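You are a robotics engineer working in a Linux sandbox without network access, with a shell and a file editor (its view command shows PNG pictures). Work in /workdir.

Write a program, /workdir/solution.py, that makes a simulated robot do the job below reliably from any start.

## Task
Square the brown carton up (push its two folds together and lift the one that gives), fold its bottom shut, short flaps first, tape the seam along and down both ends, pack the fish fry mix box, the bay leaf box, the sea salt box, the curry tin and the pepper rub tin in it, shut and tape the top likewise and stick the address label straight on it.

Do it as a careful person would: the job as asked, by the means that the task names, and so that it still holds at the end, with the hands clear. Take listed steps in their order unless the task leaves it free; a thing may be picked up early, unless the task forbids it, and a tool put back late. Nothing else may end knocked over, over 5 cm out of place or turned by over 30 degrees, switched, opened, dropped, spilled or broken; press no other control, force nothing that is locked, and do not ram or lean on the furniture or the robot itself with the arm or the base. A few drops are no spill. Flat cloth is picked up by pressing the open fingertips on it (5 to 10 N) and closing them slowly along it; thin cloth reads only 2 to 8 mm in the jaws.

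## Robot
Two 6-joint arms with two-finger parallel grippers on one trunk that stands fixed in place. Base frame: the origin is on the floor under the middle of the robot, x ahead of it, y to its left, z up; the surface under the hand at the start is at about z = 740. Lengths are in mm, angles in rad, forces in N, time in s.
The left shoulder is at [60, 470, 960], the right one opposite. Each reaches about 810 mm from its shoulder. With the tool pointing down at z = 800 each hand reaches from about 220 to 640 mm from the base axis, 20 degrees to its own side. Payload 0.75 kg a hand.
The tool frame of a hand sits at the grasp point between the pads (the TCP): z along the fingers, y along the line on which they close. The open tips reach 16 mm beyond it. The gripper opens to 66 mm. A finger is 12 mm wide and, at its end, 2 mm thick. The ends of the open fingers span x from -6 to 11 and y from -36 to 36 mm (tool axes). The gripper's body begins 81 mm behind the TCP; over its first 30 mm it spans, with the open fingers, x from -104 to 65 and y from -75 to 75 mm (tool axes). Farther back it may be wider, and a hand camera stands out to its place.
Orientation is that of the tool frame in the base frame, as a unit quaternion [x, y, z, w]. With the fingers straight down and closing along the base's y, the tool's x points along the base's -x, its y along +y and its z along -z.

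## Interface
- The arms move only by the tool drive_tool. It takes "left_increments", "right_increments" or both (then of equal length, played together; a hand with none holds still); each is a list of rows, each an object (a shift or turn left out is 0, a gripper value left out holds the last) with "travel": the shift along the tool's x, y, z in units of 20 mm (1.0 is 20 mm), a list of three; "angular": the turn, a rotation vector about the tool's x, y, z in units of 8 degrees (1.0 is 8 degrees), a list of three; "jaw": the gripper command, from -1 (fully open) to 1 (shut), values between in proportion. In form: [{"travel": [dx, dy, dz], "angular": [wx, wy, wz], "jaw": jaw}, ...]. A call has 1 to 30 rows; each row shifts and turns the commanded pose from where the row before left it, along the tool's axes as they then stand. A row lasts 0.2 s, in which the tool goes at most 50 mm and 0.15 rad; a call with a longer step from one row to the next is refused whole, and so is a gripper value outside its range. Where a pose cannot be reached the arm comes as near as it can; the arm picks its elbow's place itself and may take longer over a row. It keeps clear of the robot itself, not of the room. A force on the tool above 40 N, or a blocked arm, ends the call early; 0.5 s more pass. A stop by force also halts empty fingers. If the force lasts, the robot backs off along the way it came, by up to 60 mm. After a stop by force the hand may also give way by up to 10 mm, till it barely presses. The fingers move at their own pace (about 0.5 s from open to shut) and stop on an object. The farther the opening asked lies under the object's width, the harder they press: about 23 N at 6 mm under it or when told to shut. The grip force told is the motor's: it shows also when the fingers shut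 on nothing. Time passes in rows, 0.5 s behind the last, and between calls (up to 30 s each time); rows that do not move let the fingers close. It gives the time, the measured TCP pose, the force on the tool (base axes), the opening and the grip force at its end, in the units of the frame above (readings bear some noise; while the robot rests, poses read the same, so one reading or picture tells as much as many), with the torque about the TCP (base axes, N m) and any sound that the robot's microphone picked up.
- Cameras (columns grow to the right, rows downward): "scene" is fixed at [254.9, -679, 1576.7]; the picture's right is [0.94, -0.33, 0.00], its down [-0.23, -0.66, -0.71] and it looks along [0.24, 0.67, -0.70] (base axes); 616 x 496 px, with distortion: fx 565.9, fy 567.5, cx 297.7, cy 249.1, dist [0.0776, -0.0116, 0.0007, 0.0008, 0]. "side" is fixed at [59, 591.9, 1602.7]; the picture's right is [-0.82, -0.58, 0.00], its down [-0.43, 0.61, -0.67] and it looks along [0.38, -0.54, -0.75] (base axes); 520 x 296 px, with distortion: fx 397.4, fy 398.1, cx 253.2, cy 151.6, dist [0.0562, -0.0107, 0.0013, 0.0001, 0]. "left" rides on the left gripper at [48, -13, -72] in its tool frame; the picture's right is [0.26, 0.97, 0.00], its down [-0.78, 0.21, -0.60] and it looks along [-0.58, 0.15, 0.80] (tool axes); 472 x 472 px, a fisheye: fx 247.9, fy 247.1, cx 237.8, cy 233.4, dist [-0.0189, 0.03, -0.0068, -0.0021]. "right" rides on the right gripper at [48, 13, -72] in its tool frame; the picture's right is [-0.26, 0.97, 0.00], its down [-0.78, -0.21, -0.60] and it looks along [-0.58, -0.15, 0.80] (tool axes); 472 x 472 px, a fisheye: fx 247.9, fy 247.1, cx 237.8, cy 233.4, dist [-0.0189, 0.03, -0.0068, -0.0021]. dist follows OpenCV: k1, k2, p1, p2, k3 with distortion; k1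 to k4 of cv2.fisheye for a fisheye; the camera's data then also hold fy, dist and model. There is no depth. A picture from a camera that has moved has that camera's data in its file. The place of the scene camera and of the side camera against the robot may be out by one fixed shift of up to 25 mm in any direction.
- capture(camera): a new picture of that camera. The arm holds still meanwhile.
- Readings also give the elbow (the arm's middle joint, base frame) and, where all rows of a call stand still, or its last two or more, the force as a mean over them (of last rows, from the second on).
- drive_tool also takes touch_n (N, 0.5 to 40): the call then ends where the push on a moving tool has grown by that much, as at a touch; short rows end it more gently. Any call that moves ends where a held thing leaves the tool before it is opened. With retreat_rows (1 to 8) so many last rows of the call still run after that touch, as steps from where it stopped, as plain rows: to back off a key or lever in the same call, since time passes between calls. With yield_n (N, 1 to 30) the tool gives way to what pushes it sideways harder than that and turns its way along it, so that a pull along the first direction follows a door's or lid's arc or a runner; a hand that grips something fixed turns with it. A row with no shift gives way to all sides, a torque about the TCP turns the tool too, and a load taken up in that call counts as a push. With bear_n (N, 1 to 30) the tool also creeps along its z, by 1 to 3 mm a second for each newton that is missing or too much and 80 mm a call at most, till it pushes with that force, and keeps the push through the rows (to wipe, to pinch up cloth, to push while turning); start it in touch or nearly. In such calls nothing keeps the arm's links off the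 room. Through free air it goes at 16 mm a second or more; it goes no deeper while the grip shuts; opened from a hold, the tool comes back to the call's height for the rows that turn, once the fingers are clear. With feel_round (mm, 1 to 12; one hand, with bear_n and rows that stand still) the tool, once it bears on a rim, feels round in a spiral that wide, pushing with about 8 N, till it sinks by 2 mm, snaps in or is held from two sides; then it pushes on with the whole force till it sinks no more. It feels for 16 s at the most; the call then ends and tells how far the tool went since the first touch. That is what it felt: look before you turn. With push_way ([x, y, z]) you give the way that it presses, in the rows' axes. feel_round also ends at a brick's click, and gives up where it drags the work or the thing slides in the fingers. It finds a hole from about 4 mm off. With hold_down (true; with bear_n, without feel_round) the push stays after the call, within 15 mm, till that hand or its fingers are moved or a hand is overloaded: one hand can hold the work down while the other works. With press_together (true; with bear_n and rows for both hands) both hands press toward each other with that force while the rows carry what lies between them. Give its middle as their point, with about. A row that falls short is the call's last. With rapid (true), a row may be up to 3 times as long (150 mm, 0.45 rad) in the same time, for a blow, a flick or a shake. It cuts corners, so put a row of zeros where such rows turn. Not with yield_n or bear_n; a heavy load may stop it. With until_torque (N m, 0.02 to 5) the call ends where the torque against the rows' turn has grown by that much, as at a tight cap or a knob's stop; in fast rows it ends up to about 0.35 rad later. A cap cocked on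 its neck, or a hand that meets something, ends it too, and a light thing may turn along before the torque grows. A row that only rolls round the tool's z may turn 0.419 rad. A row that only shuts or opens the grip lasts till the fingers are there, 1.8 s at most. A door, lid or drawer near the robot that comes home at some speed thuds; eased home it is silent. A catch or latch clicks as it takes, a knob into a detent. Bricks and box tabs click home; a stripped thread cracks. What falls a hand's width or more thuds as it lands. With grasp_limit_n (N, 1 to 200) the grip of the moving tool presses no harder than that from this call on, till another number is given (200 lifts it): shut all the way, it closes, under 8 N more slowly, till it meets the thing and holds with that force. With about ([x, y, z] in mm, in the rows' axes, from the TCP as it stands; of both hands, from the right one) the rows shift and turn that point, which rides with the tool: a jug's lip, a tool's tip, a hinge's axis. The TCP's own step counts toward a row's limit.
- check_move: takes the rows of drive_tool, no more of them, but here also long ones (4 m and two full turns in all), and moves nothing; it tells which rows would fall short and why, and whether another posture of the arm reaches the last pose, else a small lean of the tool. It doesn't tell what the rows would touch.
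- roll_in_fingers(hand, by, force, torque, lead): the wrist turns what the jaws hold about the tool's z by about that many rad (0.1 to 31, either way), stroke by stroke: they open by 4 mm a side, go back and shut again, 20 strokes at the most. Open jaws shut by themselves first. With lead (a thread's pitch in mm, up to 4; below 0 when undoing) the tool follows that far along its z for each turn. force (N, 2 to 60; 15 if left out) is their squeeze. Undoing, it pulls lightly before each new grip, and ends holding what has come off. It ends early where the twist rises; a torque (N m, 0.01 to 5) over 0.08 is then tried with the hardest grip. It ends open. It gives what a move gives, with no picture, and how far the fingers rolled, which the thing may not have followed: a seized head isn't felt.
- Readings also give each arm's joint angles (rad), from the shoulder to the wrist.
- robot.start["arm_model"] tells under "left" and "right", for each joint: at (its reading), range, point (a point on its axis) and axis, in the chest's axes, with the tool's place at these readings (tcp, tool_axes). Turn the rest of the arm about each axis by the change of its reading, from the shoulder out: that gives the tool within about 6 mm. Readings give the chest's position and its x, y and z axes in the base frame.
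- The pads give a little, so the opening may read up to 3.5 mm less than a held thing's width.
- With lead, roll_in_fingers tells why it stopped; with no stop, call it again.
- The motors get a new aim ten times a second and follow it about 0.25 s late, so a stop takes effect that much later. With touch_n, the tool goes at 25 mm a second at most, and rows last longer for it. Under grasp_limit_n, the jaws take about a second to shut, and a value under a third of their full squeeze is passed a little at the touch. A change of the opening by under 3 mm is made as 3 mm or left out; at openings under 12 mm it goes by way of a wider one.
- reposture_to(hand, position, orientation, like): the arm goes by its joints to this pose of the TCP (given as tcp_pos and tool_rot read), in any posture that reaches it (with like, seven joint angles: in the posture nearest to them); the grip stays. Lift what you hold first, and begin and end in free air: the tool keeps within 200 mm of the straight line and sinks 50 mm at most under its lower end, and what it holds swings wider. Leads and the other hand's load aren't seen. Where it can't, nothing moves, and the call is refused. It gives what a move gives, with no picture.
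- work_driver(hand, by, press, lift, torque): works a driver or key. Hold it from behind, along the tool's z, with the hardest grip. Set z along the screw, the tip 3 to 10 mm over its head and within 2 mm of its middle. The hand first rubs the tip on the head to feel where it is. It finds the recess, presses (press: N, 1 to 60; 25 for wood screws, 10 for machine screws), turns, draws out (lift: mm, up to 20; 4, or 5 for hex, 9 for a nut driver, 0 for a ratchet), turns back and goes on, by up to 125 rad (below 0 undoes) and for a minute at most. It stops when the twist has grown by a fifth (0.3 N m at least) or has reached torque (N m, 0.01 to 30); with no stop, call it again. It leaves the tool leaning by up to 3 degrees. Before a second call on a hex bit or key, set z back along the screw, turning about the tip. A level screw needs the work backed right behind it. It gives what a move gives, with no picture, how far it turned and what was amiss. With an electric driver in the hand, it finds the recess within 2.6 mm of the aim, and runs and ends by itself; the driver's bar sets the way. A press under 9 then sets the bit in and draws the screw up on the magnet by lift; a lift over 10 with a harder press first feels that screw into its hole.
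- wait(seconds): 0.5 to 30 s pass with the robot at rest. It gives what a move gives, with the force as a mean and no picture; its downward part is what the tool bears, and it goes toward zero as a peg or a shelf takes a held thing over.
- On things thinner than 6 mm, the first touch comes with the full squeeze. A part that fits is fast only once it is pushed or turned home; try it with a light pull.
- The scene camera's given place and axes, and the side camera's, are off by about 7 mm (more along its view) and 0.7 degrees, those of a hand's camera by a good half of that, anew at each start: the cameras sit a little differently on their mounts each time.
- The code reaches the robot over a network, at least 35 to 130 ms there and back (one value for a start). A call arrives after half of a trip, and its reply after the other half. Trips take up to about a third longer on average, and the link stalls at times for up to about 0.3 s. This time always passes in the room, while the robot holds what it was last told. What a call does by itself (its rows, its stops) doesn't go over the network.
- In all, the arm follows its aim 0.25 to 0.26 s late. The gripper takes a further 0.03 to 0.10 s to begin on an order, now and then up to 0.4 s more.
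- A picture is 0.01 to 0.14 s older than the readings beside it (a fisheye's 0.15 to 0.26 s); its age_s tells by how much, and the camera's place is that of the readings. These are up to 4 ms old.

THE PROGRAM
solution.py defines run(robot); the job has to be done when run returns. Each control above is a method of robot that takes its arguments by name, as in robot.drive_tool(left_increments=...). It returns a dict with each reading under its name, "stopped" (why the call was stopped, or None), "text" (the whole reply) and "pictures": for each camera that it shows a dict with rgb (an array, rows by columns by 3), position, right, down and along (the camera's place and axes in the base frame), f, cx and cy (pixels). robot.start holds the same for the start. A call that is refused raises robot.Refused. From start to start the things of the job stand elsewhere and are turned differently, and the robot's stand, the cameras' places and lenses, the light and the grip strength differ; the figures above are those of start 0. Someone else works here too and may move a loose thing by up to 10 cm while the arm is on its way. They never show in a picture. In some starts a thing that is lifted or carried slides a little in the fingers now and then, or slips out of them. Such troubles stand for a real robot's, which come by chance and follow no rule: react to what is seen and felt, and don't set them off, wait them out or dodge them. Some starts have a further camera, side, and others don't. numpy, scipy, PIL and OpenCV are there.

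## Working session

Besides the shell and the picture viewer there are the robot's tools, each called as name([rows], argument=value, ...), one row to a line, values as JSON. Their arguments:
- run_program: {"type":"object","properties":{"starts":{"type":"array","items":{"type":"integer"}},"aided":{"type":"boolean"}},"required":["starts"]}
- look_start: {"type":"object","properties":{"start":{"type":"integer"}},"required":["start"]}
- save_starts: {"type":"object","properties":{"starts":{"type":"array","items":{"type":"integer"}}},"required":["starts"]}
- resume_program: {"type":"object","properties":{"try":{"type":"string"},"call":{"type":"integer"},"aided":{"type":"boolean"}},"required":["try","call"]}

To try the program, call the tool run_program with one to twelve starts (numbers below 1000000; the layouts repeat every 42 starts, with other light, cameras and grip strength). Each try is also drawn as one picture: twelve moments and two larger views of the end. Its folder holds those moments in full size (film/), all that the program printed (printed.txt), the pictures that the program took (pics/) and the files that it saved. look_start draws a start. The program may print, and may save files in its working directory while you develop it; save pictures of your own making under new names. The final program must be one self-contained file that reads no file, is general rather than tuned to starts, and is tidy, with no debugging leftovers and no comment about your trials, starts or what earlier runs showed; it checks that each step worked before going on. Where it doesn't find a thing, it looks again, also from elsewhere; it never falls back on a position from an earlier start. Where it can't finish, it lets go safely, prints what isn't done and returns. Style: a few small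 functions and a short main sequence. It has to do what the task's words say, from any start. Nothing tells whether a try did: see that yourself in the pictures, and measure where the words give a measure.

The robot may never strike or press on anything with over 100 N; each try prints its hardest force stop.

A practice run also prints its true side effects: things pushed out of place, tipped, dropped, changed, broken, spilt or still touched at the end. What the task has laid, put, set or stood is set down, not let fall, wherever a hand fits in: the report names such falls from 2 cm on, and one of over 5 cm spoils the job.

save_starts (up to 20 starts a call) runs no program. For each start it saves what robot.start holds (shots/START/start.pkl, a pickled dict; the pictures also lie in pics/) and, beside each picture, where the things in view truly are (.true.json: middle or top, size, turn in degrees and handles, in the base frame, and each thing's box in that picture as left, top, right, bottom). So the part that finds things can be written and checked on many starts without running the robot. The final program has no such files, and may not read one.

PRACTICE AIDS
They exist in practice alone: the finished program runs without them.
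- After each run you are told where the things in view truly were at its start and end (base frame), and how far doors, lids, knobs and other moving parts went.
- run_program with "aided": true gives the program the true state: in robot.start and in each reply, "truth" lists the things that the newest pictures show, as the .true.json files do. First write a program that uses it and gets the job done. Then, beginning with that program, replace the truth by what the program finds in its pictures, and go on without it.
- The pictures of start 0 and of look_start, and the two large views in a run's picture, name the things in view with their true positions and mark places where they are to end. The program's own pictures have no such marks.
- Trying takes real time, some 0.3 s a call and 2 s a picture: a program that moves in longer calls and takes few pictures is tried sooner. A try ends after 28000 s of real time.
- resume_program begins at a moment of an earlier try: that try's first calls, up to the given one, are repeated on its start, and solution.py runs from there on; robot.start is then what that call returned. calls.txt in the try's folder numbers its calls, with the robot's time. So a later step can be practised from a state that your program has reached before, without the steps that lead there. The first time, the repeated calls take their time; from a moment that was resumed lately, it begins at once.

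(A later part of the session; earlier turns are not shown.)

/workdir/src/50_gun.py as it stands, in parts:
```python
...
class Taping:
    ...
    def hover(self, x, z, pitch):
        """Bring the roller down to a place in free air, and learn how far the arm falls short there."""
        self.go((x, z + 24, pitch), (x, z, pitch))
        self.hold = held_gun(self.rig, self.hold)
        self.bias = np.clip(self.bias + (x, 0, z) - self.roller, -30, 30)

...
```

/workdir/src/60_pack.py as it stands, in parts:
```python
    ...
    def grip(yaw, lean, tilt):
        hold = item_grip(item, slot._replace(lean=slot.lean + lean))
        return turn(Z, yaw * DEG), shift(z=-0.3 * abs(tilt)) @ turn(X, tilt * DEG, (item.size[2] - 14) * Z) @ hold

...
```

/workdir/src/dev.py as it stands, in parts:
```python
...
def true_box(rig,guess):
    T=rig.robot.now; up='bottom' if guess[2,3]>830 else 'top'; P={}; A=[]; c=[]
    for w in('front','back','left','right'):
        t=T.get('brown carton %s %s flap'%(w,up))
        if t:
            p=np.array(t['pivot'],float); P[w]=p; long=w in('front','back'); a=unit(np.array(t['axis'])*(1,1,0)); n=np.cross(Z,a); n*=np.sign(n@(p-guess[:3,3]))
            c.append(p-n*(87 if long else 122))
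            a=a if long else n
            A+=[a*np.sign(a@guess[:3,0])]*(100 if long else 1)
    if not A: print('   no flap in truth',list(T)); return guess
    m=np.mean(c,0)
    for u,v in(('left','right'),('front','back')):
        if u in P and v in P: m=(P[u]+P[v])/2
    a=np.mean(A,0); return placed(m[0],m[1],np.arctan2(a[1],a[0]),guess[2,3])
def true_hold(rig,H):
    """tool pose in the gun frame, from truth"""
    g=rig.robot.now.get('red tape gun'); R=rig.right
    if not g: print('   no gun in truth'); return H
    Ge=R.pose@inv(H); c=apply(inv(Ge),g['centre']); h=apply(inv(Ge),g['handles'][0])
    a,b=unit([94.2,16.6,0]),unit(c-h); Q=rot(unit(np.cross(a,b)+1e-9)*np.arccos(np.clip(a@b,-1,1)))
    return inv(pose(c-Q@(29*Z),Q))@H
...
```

```bash
cd /workdir && python3 tools/tape3.py 2 103 104
```

```text
   no flap in truth ['brown carton', 'fish fry mix box', 'brown carton inside', 'bay leaf box', 'sea salt box', 'curry tin', 'pepper rub tin', 'address label', 'red tape gun', 'brown carton back bottom flap', 'brown carton left bottom flap', 'brown carton front bottom flap', 'brown carton back wall', 'brown carton right bottom flap', 'brown carton left wall', 'brown carton right wall']
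   no flap in truth ['brown carton', 'fish fry mix box', 'brown carton inside', 'bay leaf box', 'sea salt box', 'curry tin', 'pepper rub tin', 'address label', 'red tape gun', 'brown carton back bottom flap', 'brown carton left bottom flap', 'brown carton front bottom flap', 'brown carton back wall', 'brown carton right bottom flap', 'brown carton left wall', 'brown carton right wall']
   no flap in truth ['brown carton', 'fish fry mix box', 'brown carton inside', 'bay leaf box', 'sea salt box', 'curry tin', 'pepper rub tin', 'address label', 'red tape gun', 'brown carton back bottom flap', 'brown carton left bottom flap', 'brown carton front bottom flap', 'brown carton back wall', 'brown carton right bottom flap', 'brown carton left wall', 'brown carton right wall']
   no flap in truth ['brown carton', 'fish fry mix box', 'brown carton inside', 'bay leaf box', 'sea salt box', 'curry tin', 'pepper rub tin', 'address label', 'red tape gun', 'brown carton back bottom flap', 'brown carton left bottom flap', 'brown carton front bottom flap', 'brown carton back wall', 'brown carton right bottom flap', 'brown carton left wall', 'brown carton right wall']
   no flap in truth ['brown carton', 'fish fry mix box', 'brown carton inside', 'bay leaf box', 'sea salt box', 'curry tin', 'pepper rub tin', 'address label', 'red tape gun', 'brown carton back bottom flap', 'brown carton left bottom flap', 'brown carton front bottom flap', 'brown carton back wall', 'brown carton right bottom flap', 'brown carton left wall', 'brown carton right wall']
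   no flap in truth ['brown carton', 'fish fry mix box', 'brown carton inside', 'bay leaf box', 'sea salt box', 'curry tin', 'pepper rub tin', 'address label', 'red tape gun', 'brown carton back bottom flap', 'brown carton left bottom flap', 'brown carton front bottom flap', 'brown carton back wall', 'brown carton right bottom flap', 'brown carton left wall', 'brown carton right wall']
   no flap in truth ['brown carton', 'fish fry mix box', 'brown carton inside', 'bay leaf box', 'sea salt box', 'curry tin', 'pepper rub tin', 'address label', 'red tape gun', 'brown carton back bottom flap', 'brown carton left bottom flap', 'brown carton front bottom flap', 'brown carton back wall', 'brown carton right bottom flap', 'brown carton left wall', 'brown carton right wall']
   no flap in truth ['brown carton', 'fish fry mix box', 'brown carton inside', 'bay leaf box', 'sea salt box', 'curry tin', 'pepper rub tin', 'address label', 'red tape gun', 'brown carton back bottom flap', 'brown carton left bottom flap', 'brown carton front bottom flap', 'brown carton back wall', 'brown carton right bottom flap', 'brown carton left wall', 'brown carton right wall']
   no flap in truth ['brown carton', 'fish fry mix box', 'brown carton inside', 'bay leaf box', 'sea salt box', 'curry tin', 'pepper rub tin', 'address label', 'red tape gun', 'brown carton back bottom flap', 'brown carton left bottom flap', 'brown carton front bottom flap', 'brown carton back wall', 'brown carton right bottom flap', 'brown carton left wall', 'brown carton right wall']
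   no flap in truth ['brown carton', 'fish fry mix box', 'brown carton inside', 'bay leaf box', 'sea salt box', 'curry tin', 'pepper rub tin', 'address label', 'red tape gun', 'brown carton back bottom flap', 'brown carton left bottom flap', 'brown carton front bottom flap', 'brown carton back wall', 'brown carton right bottom flap', 'brown carton left wall', 'brown carton right wall']
   no flap in truth ['brown carton', 'fish fry mix box', 'brown carton inside', 'bay leaf box', 'sea salt box', 'curry tin', 'pepper rub tin', 'address label', 'red tape gun', 'brown carton back bottom flap', 'brown carton left bottom flap', 'brown carton front bottom flap', 'brown carton back wall', 'brown carton right bottom flap', 'brown carton left wall', 'brown carton right wall']
   no flap in truth ['brown carton', 'fish fry mix box', 'brown carton inside', 'bay leaf box', 'sea salt box', 'curry tin', 'pepper rub tin', 'address label', 'red tape gun', 'brown carton back bottom flap', 'brown carton left bottom flap', 'brown carton front bottom flap', 'brown carton back wall', 'brown carton right bottom flap', 'brown carton left wall', 'brown carton right wall']
   no flap in truth ['brown carton', 'fish fry mix box', 'brown carton inside', 'bay leaf box', 'sea salt box', 'curry tin', 'pepper rub tin', 'address label', 'red tape gun', 'brown carton back bottom flap', 'brown carton left bottom flap', 'brown carton front bottom flap', 'brown carton back wall', 'brown carton right bottom flap', 'brown carton left wall', 'brown carton right wall']
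   no flap in truth ['brown carton', 'fish fry mix box', 'brown carton inside', 'bay leaf box', 'sea salt box', 'curry tin', 'pepper rub tin', 'address label', 'red tape gun', 'brown carton back bottom flap', 'brown carton left bottom flap', 'brown carton front bottom flap', 'brown carton back wall', 'brown carton right bottom flap', 'brown carton left wall', 'brown carton right wall']
   no flap in truth ['brown carton', 'fish fry mix box', 'brown carton inside', 'bay leaf box', 'sea salt box', 'curry tin', 'pepper rub tin', 'address label', 'red tape gun', 'brown carton back bottom flap', 'brown carton left bottom flap', 'brown carton front bottom flap', 'brown carton back wall', 'brown carton right bottom flap', 'brown carton left wall', 'brown carton right wall']
   no flap in truth ['brown carton', 'fish fry mix box', 'brown carton inside', 'bay leaf box', 'sea salt box', 'curry tin', 'pepper rub tin', 'address label', 'red tape gun', 'brown carton back bottom flap', 'brown carton left bottom flap', 'brown carton front bottom flap', 'brown carton back wall', 'brown carton right bottom flap', 'brown carton left wall', 'brown carton right wall']
   no flap in truth ['brown carton', 'fish fry mix box', 'brown carton inside', 'bay leaf box', 'sea salt box', 'curry tin', 'pepper rub tin', 'address label', 'red tape gun', 'brown carton back bottom flap', 'brown carton left bottom flap', 'brown carton front bottom flap', 'brown carton back wall', 'brown carton right bottom flap', 'brown carton left wall', 'brown carton right wall']
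   no flap in truth ['brown carton', 'fish fry mix box', 'brown carton inside', 'bay leaf box', 'sea salt box', 'curry tin', 'pepper rub tin', 'address label', 'red tape gun', 'brown carton back bottom flap', 'brown carton left bottom flap', 'brown carton front bottom flap', 'brown carton back wall', 'brown carton right bottom flap', 'brown carton left wall', 'brown carton right wall']
   no flap in truth ['brown carton', 'fish fry mix box', 'brown carton inside', 'bay leaf box', 'sea salt box', 'curry tin', 'pepper rub tin', 'address label', 'red tape gun', 'brown carton back bottom flap', 'brown carton left bottom flap', 'brown carton front bottom flap', 'brown carton back wall', 'brown carton right bottom flap', 'brown carton left wall', 'brown carton right wall']
   no flap in truth ['brown carton', 'fish fry mix box', 'brown carton inside', 'bay leaf box', 'sea salt box', 'curry tin', 'pepper rub tin', 'address label', 'red tape gun', 'brown carton back bottom flap', 'brown carton left bottom flap', 'brown carton front bottom flap', 'brown carton back wall', 'brown carton right bottom flap', 'brown carton left wall', 'brown carton right wall']
   no flap in truth ['brown carton', 'fish fry mix box', 'brown carton inside', 'bay leaf box', 'sea salt box', 'curry tin', 'pepper rub tin', 'address label', 'red tape gun', 'brown carton back bottom flap', 'brown carton left bottom flap', 'brown carton front bottom flap', 'brown carton back wall', 'brown carton right bottom flap', 'brown carton left wall', 'brown carton right wall']
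   no flap in truth ['brown carton', 'fish fry mix box', 'brown carton inside', 'bay leaf box', 'sea salt box', 'curry tin', 'pepper rub tin', 'address label', 'red tape gun', 'brown carton back bottom flap', 'brown carton left bottom flap', 'brown carton front bottom flap', 'brown carton back wall', 'brown carton right bottom flap', 'brown carton left wall', 'brown carton right wall']
   no flap in truth ['brown carton', 'fish fry mix box', 'brown carton inside', 'bay leaf box', 'sea salt box', 'curry tin', 'pepper rub tin', 'address label', 'red tape gun', 'brown carton back bottom flap', 'brown carton left bottom flap', 'brown carton front bottom flap', 'brown carton back wall', 'brown carton right bottom flap', 'brown carton left wall', 'brown carton right wall']
   no flap in truth ['brown carton', 'fish fry mix box', 'brown carton inside', 'bay leaf box', 'sea salt box', 'curry tin', 'pepper rub tin', 'address label', 'red tape gun', 'brown carton back bottom flap', 'brown carton left bottom flap', 'brown carton front bottom flap', 'brown carton back wall', 'brown carton right bottom flap', 'brown carton left wall', 'brown carton right wall']
   no flap in truth ['brown carton', 'fish fry mix box', 'brown carton inside', 'bay leaf box', 'sea salt box', 'curry tin', 'pepper rub tin', 'address label', 'red tape gun', 'brown carton back bottom flap', 'brown carton left bottom flap', 'brown carton front bottom flap', 'brown carton back wall', 'brown carton right bottom flap', 'brown carton left wall', 'brown carton right wall']
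   no flap in truth ['brown carton', 'fish fry mix box', 'brown carton inside', 'bay leaf box', 'sea salt box', 'curry tin', 'pepper rub tin', 'address label', 'red tape gun', 'brown carton back bottom flap', 'brown carton left bottom flap', 'brown carton front bottom flap', 'brown carton back wall', 'brown carton right bottom flap', 'brown carton left wall', 'brown carton right wall']
   no flap in truth ['brown carton', 'fish fry mix box', 'brown carton inside', 'bay leaf box', 'sea salt box', 'curry tin', 'pepper rub tin', 'address label', 'red tape gun', 'brown carton back bottom flap', 'brown carton left bottom flap', 'brown carton front bottom flap', 'brown carton back wall', 'brown carton right bottom flap', 'brown carton left wall', 'brown carton right wall']
   no flap in truth ['brown carton', 'fish fry mix box', 'brown carton inside', 'bay leaf box', 'sea salt box', 'curry tin', 'pepper rub tin', 'address label', 'red tape gun', 'brown carton back bottom flap', 'brown carton left bottom flap', 'brown carton front bottom flap', 'brown carton back wall', 'brown carton right bottom flap', 'brown carton left wall', 'brown carton right wall']
   no flap in truth ['brown carton', 'fish fry mix box', 'brown carton inside', 'bay leaf box', 'sea salt box', 'curry tin', 'pepper rub tin', 'address label', 'red tape gun', 'brown carton back bottom flap', 'brown carton left bottom flap', 'brown carton front bottom flap', 'brown carton back wall', 'brown carton right bottom flap', 'brown carton left wall', 'brown carton right wall']
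   no flap in truth ['brown carton', 'fish fry mix box', 'brown carton inside', 'bay leaf box', 'sea salt box', 'curry tin', 'pepper rub tin', 'address label', 'red tape gun', 'brown carton back bottom flap', 'brown carton left bottom flap', 'brown carton front bottom flap', 'brown carton back wall', 'brown carton right bottom flap', 'brown carton left wall', 'brown carton right wall']
   no flap in truth ['brown carton', 'fish fry mix box', 'brown carton inside', 'bay leaf box', 'sea salt box', 'curry tin', 'pepper rub tin', 'address label', 'red tape gun', 'brown carton back bottom flap', 'brown carton left bottom flap', 'brown carton front bottom flap', 'brown carton back wall', 'brown carton right bottom flap', 'brown carton left wall', 'brown carton right wall']
   no flap in truth ['brown carton', 'fish fry mix box', 'brown carton inside', 'bay leaf box', 'sea salt box', 'curry tin', 'pepper rub tin', 'address label', 'red tape gun', 'brown carton back bottom flap', 'brown carton left bottom flap', 'brown carton front bottom flap', 'brown carton back wall', 'brown carton right bottom flap', 'brown carton left wall', 'brown carton right wall']
   no flap in truth ['brown carton', 'fish fry mix box', 'brown carton inside', 'bay leaf box', 'sea salt box', 'curry tin', 'pepper rub tin', 'address label', 'red tape gun', 'brown carton back bottom flap', 'brown carton left bottom flap', 'brown carton front bottom flap', 'brown carton back wall', 'brown carton right bottom flap', 'brown carton left wall', 'brown carton right wall']
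   no flap in truth ['brown carton', 'fish fry mix box', 'brown carton inside', 'bay leaf box', 'sea salt box', 'curry tin', 'pepper rub tin', 'address label', 'red tape gun', 'brown carton back bottom flap', 'brown carton left bottom flap', 'brown carton front bottom flap', 'brown carton back wall', 'brown carton right bottom flap', 'brown carton left wall', 'brown carton right wall']
   no flap in truth ['brown carton', 'fish fry mix box', 'brown carton inside', 'bay leaf box', 'sea salt box', 'curry tin', 'pepper rub tin', 'address label', 'red tape gun', 'brown carton back bottom flap', 'brown carton left bottom flap', 'brown carton front bottom flap', 'brown carton back wall', 'brown carton right bottom flap', 'brown carton left wall', 'brown carton right wall']
   no flap in truth ['brown carton', 'fish fry mix box', 'brown carton inside', 'bay leaf box', 'sea salt box', 'curry tin', 'pepper rub tin', 'address label', 'red tape gun', 'brown carton back bottom flap', 'brown carton left bottom flap', 'brown carton front bottom flap', 'brown carton back wall', 'brown carton right bottom flap', 'brown carton left wall', 'brown carton right wall']
   no flap in truth ['brown carton', 'fish fry mix box', 'brown carton inside', 'bay leaf box', 'sea salt box', 'curry tin', 'pepper rub tin', 'address label', 'red tape gun', 'brown carton back bottom flap', 'brown carton left bottom flap', 'brown carton front bottom flap', 'brown carton back wall', 'brown carton right bottom flap', 'brown carton left wall', 'brown carton right wall']
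   no flap in truth ['brown carton', 'fish fry mix box', 'brown carton inside', 'bay leaf box', 'sea salt box', 'curry tin', 'pepper rub tin', 'address label', 'red tape gun', 'brown carton back bottom flap', 'brown carton left bottom flap', 'brown carton front bottom flap', 'brown carton back wall', 'brown carton right bottom flap', 'brown carton left wall', 'brown carton right wall']
   no flap in truth ['brown carton', 'fish fry mix box', 'brown carton inside', 'bay leaf box', 'sea salt box', 'curry tin', 'pepper rub tin', 'address label', 'red tape gun', 'brown carton back bottom flap', 'brown carton left bottom flap', 'brown carton front bottom flap', 'brown carton back wall', 'brown carton right bottom flap', 'brown carton left wall', 'brown carton right wall']
< truncated lines 40-641 >
...'curry tin', 'pepper rub tin', 'address label', 'red tape gun', 'brown carton back bottom flap', 'brown carton left bottom flap', 'brown carton front bottom flap', 'brown carton back wall', 'brown carton right bottom flap', 'brown carton left wall', 'brown carton right wall']
   no flap in truth ['brown carton', 'fish fry mix box', 'brown carton inside', 'bay leaf box', 'sea salt box', 'curry tin', 'pepper rub tin', 'address label', 'red tape gun', 'brown carton back bottom flap', 'brown carton left bottom flap', 'brown carton front bottom flap', 'brown carton back wall', 'brown carton right bottom flap', 'brown carton left wall', 'brown carton right wall']
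   no flap in truth ['brown carton', 'fish fry mix box', 'brown carton inside', 'bay leaf box', 'sea salt box', 'curry tin', 'pepper rub tin', 'address label', 'red tape gun', 'brown carton back bottom flap', 'brown carton left bottom flap', 'brown carton front bottom flap', 'brown carton back wall', 'brown carton right bottom flap', 'brown carton left wall', 'brown carton right wall']
   no flap in truth ['brown carton', 'fish fry mix box', 'brown carton inside', 'bay leaf box', 'sea salt box', 'curry tin', 'pepper rub tin', 'address label', 'red tape gun', 'brown carton back bottom flap', 'brown carton left bottom flap', 'brown carton front bottom flap', 'brown carton back wall', 'brown carton right bottom flap', 'brown carton left wall', 'brown carton right wall']
   no flap in truth ['brown carton', 'fish fry mix box', 'brown carton inside', 'bay leaf box', 'sea salt box', 'curry tin', 'pepper rub tin', 'address label', 'red tape gun', 'brown carton back bottom flap', 'brown carton left bottom flap', 'brown carton front bottom flap', 'brown carton back wall', 'brown carton right bottom flap', 'brown carton left wall', 'brown carton right wall']
   no flap in truth ['brown carton', 'fish fry mix box', 'brown carton inside', 'bay leaf box', 'sea salt box', 'curry tin', 'pepper rub tin', 'address label', 'red tape gun', 'brown carton back bottom flap', 'brown carton left bottom flap', 'brown carton front bottom flap', 'brown carton back wall', 'brown carton right bottom flap', 'brown carton left wall', 'brown carton right wall']
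   no flap in truth ['brown carton', 'fish fry mix box', 'brown carton inside', 'bay leaf box', 'sea salt box', 'curry tin', 'pepper rub tin', 'address label', 'red tape gun', 'brown carton back bottom flap', 'brown carton left bottom flap', 'brown carton front bottom flap', 'brown carton back wall', 'brown carton right bottom flap', 'brown carton left wall', 'brown carton right wall']
   no flap in truth ['brown carton', 'fish fry mix box', 'brown carton inside', 'bay leaf box', 'sea salt box', 'curry tin', 'pepper rub tin', 'address label', 'red tape gun', 'brown carton back bottom flap', 'brown carton left bottom flap', 'brown carton front bottom flap', 'brown carton back wall', 'brown carton right bottom flap', 'brown carton left wall', 'brown carton right wall']
   no flap in truth ['brown carton', 'fish fry mix box', 'brown carton inside', 'bay leaf box', 'sea salt box', 'curry tin', 'pepper rub tin', 'address label', 'red tape gun', 'brown carton back bottom flap', 'brown carton left bottom flap', 'brown carton front bottom flap', 'brown carton back wall', 'brown carton right bottom flap', 'brown carton left wall', 'brown carton right wall']
   no flap in truth ['brown carton', 'fish fry mix box', 'brown carton inside', 'bay leaf box', 'sea salt box', 'curry tin', 'pepper rub tin', 'address label', 'red tape gun', 'brown carton back bottom flap', 'brown carton left bottom flap', 'brown carton front bottom flap', 'brown carton back wall', 'brown carton right bottom flap', 'brown carton left wall', 'brown carton right wall']
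   no flap in truth ['brown carton', 'fish fry mix box', 'brown carton inside', 'bay leaf box', 'sea salt box', 'curry tin', 'pepper rub tin', 'address label', 'red tape gun', 'brown carton back bottom flap', 'brown carton left bottom flap', 'brown carton front bottom flap', 'brown carton back wall', 'brown carton right bottom flap', 'brown carton left wall', 'brown carton right wall']
   no flap in truth ['brown carton', 'fish fry mix box', 'brown carton inside', 'bay leaf box', 'sea salt box', 'curry tin', 'pepper rub tin', 'address label', 'red tape gun', 'brown carton back bottom flap', 'brown carton left bottom flap', 'brown carton front bottom flap', 'brown carton back wall', 'brown carton right bottom flap', 'brown carton left wall', 'brown carton right wall']
   no flap in truth ['brown carton', 'fish fry mix box', 'brown carton inside', 'bay leaf box', 'sea salt box', 'curry tin', 'pepper rub tin', 'address label', 'red tape gun', 'brown carton back bottom flap', 'brown carton left bottom flap', 'brown carton front bottom flap', 'brown carton back wall', 'brown carton right bottom flap', 'brown carton left wall', 'brown carton right wall']
   no flap in truth ['brown carton', 'fish fry mix box', 'brown carton inside', 'bay leaf box', 'sea salt box', 'curry tin', 'pepper rub tin', 'address label', 'red tape gun', 'brown carton back bottom flap', 'brown carton left bottom flap', 'brown carton front bottom flap', 'brown carton back wall', 'brown carton right bottom flap', 'brown carton left wall', 'brown carton right wall']
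   no flap in truth ['brown carton', 'fish fry mix box', 'brown carton inside', 'bay leaf box', 'sea salt box', 'curry tin', 'pepper rub tin', 'address label', 'red tape gun', 'brown carton back bottom flap', 'brown carton left bottom flap', 'brown carton front bottom flap', 'brown carton back wall', 'brown carton right bottom flap', 'brown carton left wall', 'brown carton right wall']
   no flap in truth ['brown carton', 'fish fry mix box', 'brown carton inside', 'bay leaf box', 'sea salt box', 'curry tin', 'pepper rub tin', 'address label', 'red tape gun', 'brown carton back bottom flap', 'brown carton left bottom flap', 'brown carton front bottom flap', 'brown carton back wall', 'brown carton right bottom flap', 'brown carton left wall', 'brown carton right wall']
   no flap in truth ['brown carton', 'fish fry mix box', 'brown carton inside', 'bay leaf box', 'sea salt box', 'curry tin', 'pepper rub tin', 'address label', 'red tape gun', 'brown carton back bottom flap', 'brown carton left bottom flap', 'brown carton front bottom flap', 'brown carton back wall', 'brown carton right bottom flap', 'brown carton left wall', 'brown carton right wall']
   no flap in truth ['brown carton', 'fish fry mix box', 'brown carton inside', 'bay leaf box', 'sea salt box', 'curry tin', 'pepper rub tin', 'address label', 'red tape gun', 'brown carton back bottom flap', 'brown carton left bottom flap', 'brown carton front bottom flap', 'brown carton back wall', 'brown carton right bottom flap', 'brown carton left wall', 'brown carton right wall']
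   no flap in truth ['brown carton', 'fish fry mix box', 'brown carton inside', 'bay leaf box', 'sea salt box', 'curry tin', 'pepper rub tin', 'address label', 'red tape gun', 'brown carton back bottom flap', 'brown carton left bottom flap', 'brown carton front bottom flap', 'brown carton back wall', 'brown carton right bottom flap', 'brown carton left wall', 'brown carton right wall']
   no flap in truth ['brown carton', 'fish fry mix box', 'brown carton inside', 'bay leaf box', 'sea salt box', 'curry tin', 'pepper rub tin', 'address label', 'red tape gun', 'brown carton back bottom flap', 'brown carton left bottom flap', 'brown carton front bottom flap', 'brown carton back wall', 'brown carton right bottom flap', 'brown carton left wall', 'brown carton right wall']
   no flap in truth ['brown carton', 'fish fry mix box', 'brown carton inside', 'bay leaf box', 'sea salt box', 'curry tin', 'pepper rub tin', 'address label', 'red tape gun', 'brown carton back bottom flap', 'brown carton left bottom flap', 'brown carton front bottom flap', 'brown carton back wall', 'brown carton right bottom flap', 'brown carton left wall', 'brown carton right wall']
   no flap in truth ['brown carton', 'fish fry mix box', 'brown carton inside', 'bay leaf box', 'sea salt box', 'curry tin', 'pepper rub tin', 'address label', 'red tape gun', 'brown carton back bottom flap', 'brown carton left bottom flap', 'brown carton front bottom flap', 'brown carton back wall', 'brown carton right bottom flap', 'brown carton left wall', 'brown carton right wall']
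   no flap in truth ['brown carton', 'fish fry mix box', 'brown carton inside', 'bay leaf box', 'sea salt box', 'curry tin', 'pepper rub tin', 'address label', 'red tape gun', 'brown carton back bottom flap', 'brown carton left bottom flap', 'brown carton front bottom flap', 'brown carton back wall', 'brown carton right bottom flap', 'brown carton left wall', 'brown carton right wall']
   no flap in truth ['brown carton', 'fish fry mix box', 'brown carton inside', 'bay leaf box', 'sea salt box', 'curry tin', 'pepper rub tin', 'address label', 'red tape gun', 'brown carton back bottom flap', 'brown carton left bottom flap', 'brown carton front bottom flap', 'brown carton back wall', 'brown carton right bottom flap', 'brown carton left wall', 'brown carton right wall']
   no flap in truth ['brown carton', 'fish fry mix box', 'brown carton inside', 'bay leaf box', 'sea salt box', 'curry tin', 'pepper rub tin', 'address label', 'red tape gun', 'brown carton back bottom flap', 'brown carton left bottom flap', 'brown carton front bottom flap', 'brown carton back wall', 'brown carton right bottom flap', 'brown carton left wall', 'brown carton right wall']
   no flap in truth ['brown carton', 'fish fry mix box', 'brown carton inside', 'bay leaf box', 'sea salt box', 'curry tin', 'pepper rub tin', 'address label', 'red tape gun', 'brown carton back bottom flap', 'brown carton left bottom flap', 'brown carton front bottom flap', 'brown carton back wall', 'brown carton right bottom flap', 'brown carton left wall', 'brown carton right wall']
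   no flap in truth ['brown carton', 'fish fry mix box', 'brown carton inside', 'bay leaf box', 'sea salt box', 'curry tin', 'pepper rub tin', 'address label', 'red tape gun', 'brown carton back bottom flap', 'brown carton left bottom flap', 'brown carton front bottom flap', 'brown carton back wall', 'brown carton right bottom flap', 'brown carton left wall', 'brown carton right wall']
   no flap in truth ['brown carton', 'fish fry mix box', 'brown carton inside', 'bay leaf box', 'sea salt box', 'curry tin', 'pepper rub tin', 'address label', 'red tape gun', 'brown carton back bottom flap', 'brown carton left bottom flap', 'brown carton front bottom flap', 'brown carton back wall', 'brown carton right bottom flap', 'brown carton left wall', 'brown carton right wall']
   no flap in truth ['brown carton', 'fish fry mix box', 'brown carton inside', 'bay leaf box', 'sea salt box', 'curry tin', 'pepper rub tin', 'address label', 'red tape gun', 'brown carton back bottom flap', 'brown carton left bottom flap', 'brown carton front bottom flap', 'brown carton back wall', 'brown carton right bottom flap', 'brown carton left wall', 'brown carton right wall']
   no flap in truth ['brown carton', 'fish fry mix box', 'brown carton inside', 'bay leaf box', 'sea salt box', 'curry tin', 'pepper rub tin', 'address label', 'red tape gun', 'brown carton back bottom flap', 'brown carton left bottom flap', 'brown carton front bottom flap', 'brown carton back wall', 'brown carton right bottom flap', 'brown carton left wall', 'brown carton right wall']
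   no flap in truth ['brown carton', 'fish fry mix box', 'brown carton inside', 'bay leaf box', 'sea salt box', 'curry tin', 'pepper rub tin', 'address label', 'red tape gun', 'brown carton back bottom flap', 'brown carton left bottom flap', 'brown carton front bottom flap', 'brown carton back wall', 'brown carton right bottom flap', 'brown carton left wall', 'brown carton right wall']
   no flap in truth ['brown carton', 'fish fry mix box', 'brown carton inside', 'bay leaf box', 'sea salt box', 'curry tin', 'pepper rub tin', 'address label', 'red tape gun', 'brown carton back bottom flap', 'brown carton left bottom flap', 'brown carton front bottom flap', 'brown carton back wall', 'brown carton right bottom flap', 'brown carton left wall', 'brown carton right wall']
   no flap in truth ['brown carton', 'fish fry mix box', 'brown carton inside', 'bay leaf box', 'sea salt box', 'curry tin', 'pepper rub tin', 'address label', 'red tape gun', 'brown carton back bottom flap', 'brown carton left bottom flap', 'brown carton front bottom flap', 'brown carton back wall', 'brown carton right bottom flap', 'brown carton left wall', 'brown carton right wall']
   no flap in truth ['brown carton', 'fish fry mix box', 'brown carton inside', 'bay leaf box', 'sea salt box', 'curry tin', 'pepper rub tin', 'address label', 'red tape gun', 'brown carton back bottom flap', 'brown carton left bottom flap', 'brown carton front bottom flap', 'brown carton back wall', 'brown carton right bottom flap', 'brown carton left wall', 'brown carton right wall']
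   no flap in truth ['brown carton', 'fish fry mix box', 'brown carton inside', 'bay leaf box', 'sea salt box', 'curry tin', 'pepper rub tin', 'address label', 'red tape gun', 'brown carton back bottom flap', 'brown carton left bottom flap', 'brown carton front bottom flap', 'brown carton back wall', 'brown carton right bottom flap', 'brown carton left wall', 'brown carton right wall']
   no flap in truth ['brown carton', 'fish fry mix box', 'brown carton inside', 'bay leaf box', 'sea salt box', 'curry tin', 'pepper rub tin', 'address label', 'red tape gun', 'brown carton back bottom flap', 'brown carton left bottom flap', 'brown carton front bottom flap', 'brown carton back wall', 'brown carton right bottom flap', 'brown carton left wall', 'brown carton right wall']
   no flap in truth ['brown carton', 'fish fry mix box', 'brown carton inside', 'bay leaf box', 'sea salt box', 'curry tin', 'pepper rub tin', 'address label', 'red tape gun', 'brown carton back bottom flap', 'brown carton left bottom flap', 'brown carton front bottom flap', 'brown carton back wall', 'brown carton right bottom flap', 'brown carton left wall', 'brown carton right wall']
   no flap in truth ['brown carton', 'fish fry mix box', 'brown carton inside', 'bay leaf box', 'sea salt box', 'curry tin', 'pepper rub tin', 'address label', 'red tape gun', 'brown carton back bottom flap', 'brown carton left bottom flap', 'brown carton front bottom flap', 'brown carton back wall', 'brown carton right bottom flap', 'brown carton left wall', 'brown carton right wall']
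104/4   171 B -14(-23)/33 -14(-25)/32* |h -20(-27)/17: -14(-21)/7* -18(-23)/16
104/4   530 T |h -5(-19)/46: -5(-18)/32* |h -15(-29)/19: -4(-17)/10* -5(-17)/17
```

```bash
cd /workdir && sed -i "s/if not A: print('   no flap in truth',list(T)); return guess/if not A: return guess/; s/if not g: print('   no gun in truth'); return H/if not g: return H/" src/dev.py
python3 tools/tape3.py 1 103 104 | cut -c1-200 | head -30; echo; python3 tools/tape3.py 2 103 104 | cut -c1-170 | head -30
```

```text
103/0   170 B |h 0(1)/18: -4(-2)/17 -5(-4)/14* |h -3(-4)/44: 0(0)/46*
103/0   503 T |h -9(-11)/24: 3(5)/9 5(7)/6* |h 0(0)/46: 3(3)/41*
103/2   168 B |h -1(-4)/12: 1(1)/14 -1(0)/13 -1(-2)/8* 0(4)/20 |h -2(-3)/46: 5(7)/42 4(5)/39 1(3)/38* 3(8)/48
103/2   526 T |h -5(-4)/22: 1(3)/1 0(0)/-2 -4(-1)/-4* -1(5)/2 |h -5(-1)/36: 0(6)/35 -4(3)/33 -4(3)/30*S
103/2   640 T |h -4(-3)/22: 0(2)/1 -4(-1)/-3* -3(3)/4 |h -7(-4)/36: 1(7)/31 1(8)/29 0(6)/27*S
103/2   764 T |h -11(-9)/18: 2(5)/0 0(5)/-2 -1(2)/-6* |h -2(3)/37: 1(6)/32 -3(3)/29 -5(-1)/28*S
103/2   862 T |h -7(-4)/16: -1(2)/4 -3(1)/0**S -4(2)/10 |h -6(-1)/40: 0(3)/37 -3(3)/33*S
103/4   164 B |h 9(9)/13: -8(-8)/13 -11(-10)/9* |h -14(-15)/45: 0(3)/41 2(4)/39*
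103/4   510 T |h 0(0)/24: -2(0)/1 -3(-3)/-1* |h -9(-7)/36: 0(3)/36 0(3)/34*S
103/4   607 T |h -3(0)/24: -5(-2)/4 -4(-3)/0**S |h -11(-10)/38: 0(5)/34*S
103/4   734 T |h -2(-1)/21: -1(0)/3 -3(0)/-1**S -9(-2)/13 |h -8(-7)/40: -1(3)/38 0(5)/35*S
103/4   835 T |h -3(-1)/28: -3(0)/1 -4(-3)/-2* |h -6(-5)/34: 0(3)/36 -1(3)/34*S 0(5)/46
103/6   164 B |h -3(-1)/17: 0(0)/14* |h -2(-2)/50: 2(1)/40* 4(3)/46
103/6   481 T |h -3(-4)/23: 1(1)/5* |h 0(0)/40: 0(0)/39* 3(2)/42
103/9   168 B |h 3(3)/13: -6(-3)/16 -5(-5)/15* |h -5(-6)/50: -1(0)/43* 2(4)/50
103/9   492 T |h -1(0)/23: -3(-1)/5 -5(-4)/2* |h -12(-9)/38: -4(4)/40 -3(5)/37*
103/9   593 T |h 1(2)/26: -7(-5)/13 -10(-7)/8* |h -12(-10)/40: -4(2)/36 -3(2)/35*
104/10  160 B |h 6(-2)/19: 6(-1)/15* |h 8(0)/45: 7(1)/40* 9(1)/47
104/10  494 T |h -16(-14)/30: 5(8)/15* |h 7(11)/46: 0(2)/49* -2(1)/48
104/105 169 B |h -9(-16)/14: 16(14)/8* 14(17)/16 |h 12(5)/43: 18(13)/46 16(11)/44 15(9)/40 13(7)/40 |h 2(-6)/44: 8(0)/47*
104/11  173 B |h -9(-7)/16: -1(4)/15 0(4)/12 -4(2)/10* -2(7)/22 |h -5(-11)/47: 17(18)/48 14(18)/43 16(16)/42 15(14)/42 |h 12(8)/50: -5(-9)/46 -6(-11)/43 -9(-12)/43*
104/11  548 T |h -1(6)/27: -12(-7)/9 -16(-10)/7 -18(-12)/5 -17(-14)/4 -30(-22)/23* |h -29(-23)/23: -16(-6)/13 -19(-5)/12 -21(-8)/10 -19(-11)/7 |h -12(-3)/19: -4(8)/11 -8(7)/7 -11(3)/6 -9(2)/3 40(37)/3
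104/11  691 T |h 1(-6)/30: 7(3)/10 6(2)/7* 5(5)/18 |h 4(12)/47: -17(-9)/46 -19(-11)/43 -22(-13)/39 -23(-15)/38 |h -32(-24)/54: -17(-6)/44 -16(-4)/43 -20(-8)/36 -23(-12)/37 -11(4)/43* |h -8(0)/43: -4(7
104/11  791 T |h 1(-4)/31: 8(2)/13 5(2)/9 5(1)/5* 0(5)/16 |h 0(10)/46: -17(-6)/44 -19(-8)/40 -21(-10)/36 -22(-14)/36 |h -30(-21)/56: -19(-7)/44 -20(-7)/39 -22(-8)/35 -24(-11)/36 |h -10(-2)/42: -5(6)/3
104/11  928 T |h 1(-1)/29: 5(2)/12 1(0)/8* -3(2)/21 |h -1(9)/44: -15(-5)/40 -19(-10)/38 -21(-11)/35 -23(-15)/34 |h -28(-21)/54: -18(-8)/40 -20(-7)/37 -22(-10)/35 -21(-12)/33 |h -11(-3)/40: -3(7)/36 -6
104/12  293 B |h 4(7)/15: -10(-6)/16 -13(-9)/16* |h -10(-8)/45: -5(0)/41*
104/12  633 T |h 0(2)/28: -7(-4)/17 -8(-6)/14* |h -10(-9)/50: 0(2)/43*
104/2   164 B |h 5(-4)/15: 8(1)/10* 8(3)/17 |h 7(1)/38: 7(0)/37 5(-1)/31 5(-3)/29*
104/2   530 T |h -2(-1)/23: 0(0)/9 -3(-1)/4* -4(1)/16 |h -5(-2)/43: 0(2)/37 -2(2)/32 -2(0)/31*
104/4   171 B |h 4(5)/18: -6(-4)/12 -10(-7)/10* |h -9(-10)/40: -2(2)/37* 1(7)/47

103/0   170 B 0(-9)/36* 0(-8)/41 |h 0(-9)/17: -1(-12)/15 -3(-12)/16* -1(-12)/11
103/0   503 T |h -4(-22)/52: -3(-22)/34* -7(-25)/39 |h -7(-23)/16: -6(-23)/8*
103/2   168 B -13(-19)/32 -17(-22)/27* |h -19(-23)/4: -16(-23)/15 -13(-23)/13 -9(-24)/13 -6(-24)/12 |h -20(-36)/17: -11(-27)/15 -11(-27)/15 -6(-27)/16 -6(-17)/24* |h -9(-
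103/2   526 T -3(-12)/32 0(-14)/28* |h -5(-15)/7: 1(-11)/6* 4(-10)/13
103/2   640 T 0(-8)/29 -1(-9)/29* |h -3(-10)/10: -4(-10)/8* -6(-13)/15
103/2   764 T |h -9(-16)/56: -4(-7)/33* |h -8(-11)/13: -5(-10)/11*
103/2   862 T -6(-15)/36 -7(-16)/36* |h -11(-17)/16: -3(-11)/11*
103/4   164 B |h -14(-19)/55: -8(-10)/35* |h -12(-15)/19: -6(-8)/8* -5(-9)/14
103/4   510 T |h -5(-18)/53: 2(-9)/32* |h 0(-13)/14: 5(-7)/9* 0(-9)/16
103/4   607 T -7(-17)/30 -7(-19)/28* |h -13(-22)/7: -9(-18)/5***SS -14(-23)/17*S
103/4   734 T |h -6(-23)/44: 1(-14)/41 0(-14)/40 0(-16)/40* -3(-19)/10* -5(-20)/14
103/4   835 T |h -5(-11)/52: -4(-11)/36 -7(-11)/35* |h -11(-15)/15: -5(-9)/8* -7(-11)/14
103/6   164 B |h -10(-19)/60: -3(-10)/35* |h -5(-12)/15: 0(-8)/10*
103/6   481 T 5(-9)/35* 5(-8)/42 |h 2(-10)/16: 2(-11)/17 3(-10)/17 2(-9)/17 3(-8)/17 |h -9(-19)/11: -10(-21)/16 -10(-21)/16 -9(-21)/17 -10(-21)/17 |h -2(-12)/13: 0(-11)/1
103/9   168 B -13(-13)/33* -14(-15)/39 |h -15(-14)/13: -14(-11)/11*
103/9   492 T -6(-20)/29* |h -14(-25)/11: -9(-20)/3**SS
103/9   593 T |h -22(-30)/41: -12(-13)/31* |h -12(-22)/13: -9(-14)/15* -9(-15)/17
104/10  160 B -14(-22)/35* -16(-24)/42 |h -17(-22)/22: -17(-23)/17 -16(-23)/17 -17(-23)/16 -15(-24)/17 |h -28(-36)/16: -21(-29)/11 -21(-28)/10 -21(-28)/11 -19(-29)/11 |h 
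104/10  494 T 1(-10)/36* -1(-12)/43 |h -1(-13)/22: -1(-11)/21*
104/105 169 B |h -1(-39)/38: 24(-13)/23 22(-12)/22 24(-12)/21 24(-11)/22 0(-35)/34* -1(-38)/40 -3(-40)/25 |h -2(-34)/25: -2(-37)/21 -2(-37)/21 -2(-37)/21 -3(-37)/20 |h -1
104/11  173 B |h -11(-18)/44: -17(-28)/41 -17(-30)/41 -15(-30)/32 -14(-31)/30 -16(-34)/44 -14(-34)/44 -11(-35)/45 -11(-36)/45 -19(-25)/60 |h -19(-37)/60: 2(-12)/54 7(-10)
104/11  548 T |h -3(-24)/42: 22(-1)/49 48(0)/50 |h 55(-12)/51: 58(-12)/27S |h 58(-12)/27: |h 72(0)/18: |h 61(-12)/41:
104/11  928 T |h -2(-18)/43: -1(-20)/42 -2(-19)/42 -2(-23)/41* 2(-22)/17*
104/12  293 B -11(-20)/32* |h -15(-22)/21: -12(-20)/15*
104/12  633 T |h -5(-11)/43: -5(-11)/34* |h -8(-15)/22: -3(-9)/14* -5(-10)/18
104/2   164 B -15(-15)/29 -14(-16)/24 -13(-17)/24 -10(-18)/23 4(-16)/35* 4(-15)/47* 1(-16)/30 |h -6(-16)/30: -7(-20)/25* -7(-20)/30
104/2   530 T -9(-24)/30 -10(-28)/30* |h -17(-26)/13: -14(-24)/8 -15(-25)/7 -11(-26)/8 -8(-27)/6 |h -25(-49)/11: 4(-21)/21* 8(-18)/32
104/4   171 B -14(-23)/33 -14(-25)/32* |h -20(-27)/17: -14(-21)/7* -18(-23)/16
104/4   530 T |h -5(-19)/46: -5(-18)/32* |h -15(-29)/19: -4(-17)/10* -5(-17)/17
```

```bash
cd /workdir; grep -h -A1 "   still" runs/10[1-4]_*/out.txt | grep -v '^--' | awk '/still/{if(p)print p; p=$0; next} /moved/{p=p" MOVED"} END{print p}' | awk '{n=NF; if($n=="MOVED"){d=$(n-1);b=$(n-2);q=$(n-3)}else{d=$n;b=$(n-1);q=$(n-2)} if(d>=14||$n=="MOVED") print}' | head -50; grep -h "   still" runs/10[1-4]_*/out.txt | wc -l; sed -n '/^== CHECKPOINT 1/,/^== CHECKPOINT 2/p' runs/104_start12/out.txt | cut -c1-190 | head -40
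```

```text
   still the box 0.29 0.28 16
   still the box 0.42 0.16 46
   still the box 0.33 0.31 16
   still the box 0.36 0.11 55
   still the box 0.4 0.13 58
   still the box 0.4 0.18 33
   still the box 0.39 0.13 51
   still the box 0.29 0.29 33
   still the box 0.36 0.34 37
   still the box 0.38 0.17 57
   still the box 0.35 0.32 33
   still the box 0.45 0.36 39
   still the box 0.54 0.22 16
   still the box 0.26 0.21 33
   still the box 0.46 0.27 45
   still the box 0.32 0.29 27
   still the box 0.49 0.32 22
   still the box 0.37 0.27 24
   still the box 0.39 0.42 106
   still the box 0.46 0.2 43
   still the box 0.31 0.23 16
   still the box 0.46 0.39 23
   still the box 0.56 0.21 55
   still the box 0.34 0.32 28
   still the box 0.37 0.34 30
   still the box 0.44 0.29 92
   still the box 0.5 0.27 17
   still the box 0.48 0.6 17
   still the flat carton 0.28 0.26 14
   still the box 0.26 0.23 16
   still the box 0.19 0.24 17
   still the box 0.23 0.36 27 MOVED
   still the box 0.38 0.33 21
   still the box 0.31 0.21 29
   still the box 0.27 0.25 18
   still the box 0.27 0.18 20
   still the box 0.14 0.23 38
   still the box 0.41 0.3 20
   still the box 0.16 0.19 34
   still the box 0.27 0.16 24
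   still the box 0.26 0.09 19
   still the box 0.32 0.16 18
   still the box 0.22 0.24 16
   still the box 0.3 0.22 18
   still the box 0.31 0.42 5 MOVED
   still the box 0.28 0.14 18
   still the flat carton 0.28 0.26 14
   still the box 0.22 0.32 7 MOVED
   still the box 0.22 0.26 14
   still the box 0.3 0.33 19
435
== CHECKPOINT 1 squaring the carton up call 106 t 161.7
110 box (330 -100 74)->(325 -101 77) q[0.41, 0.39, 0.43] err [ -7 -22   1] C [263.9, -25.9, 876.0] -103.0 90 BBF=-6 FBF=-3 LBF=11 LW=65
114 box (325 -101 77)->(328 -101 75) q[0.38, 0.39, 0.39] err [ -4 -22  -2] C [263.9, -25.9, 876.0] -103.0 90 BBF=-6 FBF=-3 FTF=1 LBF=11 LW=65
   still the box 0.39 0.34 51
125 box (365 -100 95)->(340 -134 98) q[0.46, 0.38, 0.45] err [-14 -39  -4] C [268.9, -73.9, 876.0] -78.0 90 BBF=-6 FBF=-3 LBF=11 LW=63
129 box (340 -134 98)->(349 -137 105) q[0.37, 0.43, 0.44] err [ -5 -43   3] C [268.9, -73.9, 876.0] -78.0 90 BBF=-6 FBF=-3 LBF=11 LW=63
   still the box 0.3 0.33 52
140 box (365 -100 95)->(375 -129 96) q[0.47, 0.43, 0.47] err [  3 -29  -2] C [288.9, -74.9, 876.0] -81.0 90 BBF=-6 FBF=-3 LBF=11 LW=64
144 box (375 -129 96)->(377 -131 98) q[0.4, 0.37, 0.38] err [  5 -31  -1] C [288.9, -74.9, 876.0] -81.0 90 BBF=-6 FBF=-3 LBF=11 LW=64
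   still the box 0.16 0.38 58
Trouble in folding the short bottom flaps: the box has been moved
148 ! in crease>place_box>carry_box>reach_box>check_still>check_still C [288.9, -77.9, 876.0] -81.0 90 FBF=-3 LBF=11 LW=64 RTF=-1
157 box (377 -131 98)->(372 -134 97) q[0.42, 0.43, 0.36] err [  0 -31  -1] C [288.9, -77.9, 876.0] -81.0 90 BBF=-6 FBF=-3 LBF=11 LW=64
   still the box 0.25 0.33 58
Trouble in folding the short bottom flaps: the box has been moved
161 ! in crease>place_box>carry_box>reach_box>check_still>check_still C [288.9, -80.9, 876.0] -81.0 90 FBF=-3 LBF=11 LW=64 RTF=-1
170 box (372 -134 97)->(374 -136 97) q[0.43, 0.44, 0.47] err [  2 -30  -1] C [288.9, -81.9, 876.0] -81.0 90 BBF=-6 FBF=-3 LBF=11 LW=64
   still the box 0.27 0.39 56
Trouble in folding the short bottom flaps: the box has been moved
174 ! in crease>place_box>carry_box>reach_box>check_still>check_still C [288.9, -85.9, 876.0] -81.0 90 FBF=-3 LBF=11 LW=64 RTF=-1
183 box (374 -136 97)->(372 -142 98) q[0.43, 0.48, 0.39] err [  0 -31  -1] C [288.9, -85.9, 876.0] -81.0 90 BBF=-6 FBF=-3 LBF=11 LW=64
   still the box 0.29 0.33 60
194 box (365 -100 95)->(366 -127 98) q[0.41, 0.39, 0.42] err [  2 -31  -1] C [280.9, -72.9, 876.0] -81.0 90 BBF=-6 FBF=-3 LBF=10 LW=64
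198 box (366 -127 98)->(366 -140 104) q[0.39, 0.37, 0.38] err [  2 -43   5] C [280.9, -72.9, 876.0] -81.0 90 BBF=-6 FBF=-3 LBF=10 LW=64
   still the box 0.31 0.4 39
209 box (365 -100 95)->(365 -121 93) q[0.5, 0.5, 0.48] err [  2 -23  -2] C [278.9, -73.9, 876.0] -85.0 90 BBF=-6 FBF=-2 LBF=10 LW=69
213 box (365 -121 93)->(367 -122 94) q[0.44, 0.45, 0.42] err [  5 -24  -1] C [278.9, -73.9, 876.0] -85.0 90 BBF=-6 FBF=-2 LBF=10 LW=69
   still the box 0.16 0.25 44
== CHECKPOINT 2 folding the short bottom flaps call 219 t 321.2
== CHECKPOINT 10 packing item 5 call 564 t 834.7
568 box (366 -43 107)->(366 -43 107) q[0.62, 0.61, 0.6] err [-1 -8 -1] C [449.9, -8.9, 792.0] -72.0 90 LBF=90 LW=90
   packed [('bay ', [66, -48, -30], -3, 0), ('fish', [-45, 31, -26], -2, 0), ('sea ', [61, 31, -28], 3, 0), ('curr', [-3, -48, -28], 37, 4), ('pepp', [-68, -43, -26], 37, 0)]
   still the box 0.33 0.28 4
== CHECKPOINT 11 folding the short top flaps call 574 t 851.2
578 box (366 -43 107)->(370 -42 107) q[0.53, 0.52, 0.49] err [ 0 -8  0] C [453.9, -7.9, 792.0] -72.0 90 LBF=90 LTF=39 LW=90 RTF=37
   packed [('bay ', [65, -48, -30], -3, 0), ('fish', [-46, 32, -26], -2, 0), ('sea ', [61, 31, -28], 3, 0), ('curr', [-4, -47, -28], 37, 4), ('pepp', [-68, -42, -26], 37, 0)]
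   still the box 0.46 0.47 3
594 box (370 -42 107)->(372 -37 107) q[0.6, 0.61, 0.61] err [ 0 -2  0] C [454.9, -9.9, 792.0] -72.0 90 BTF=52 FTF=44 LBF=90 LTF=88 LW=90 RTF=87
   packed [('bay ', [60, -47, -30], -3, 0), ('fish', [-51, 34, -26], -2, 0), ('sea ', [56, 33, -28], 3, 0), ('curr', [-9, -46, -28], 37, 4), ('pepp', [-73, -40, -26], 37, 0)]
   flaps (87, 87, 48, 48) 0.88
```

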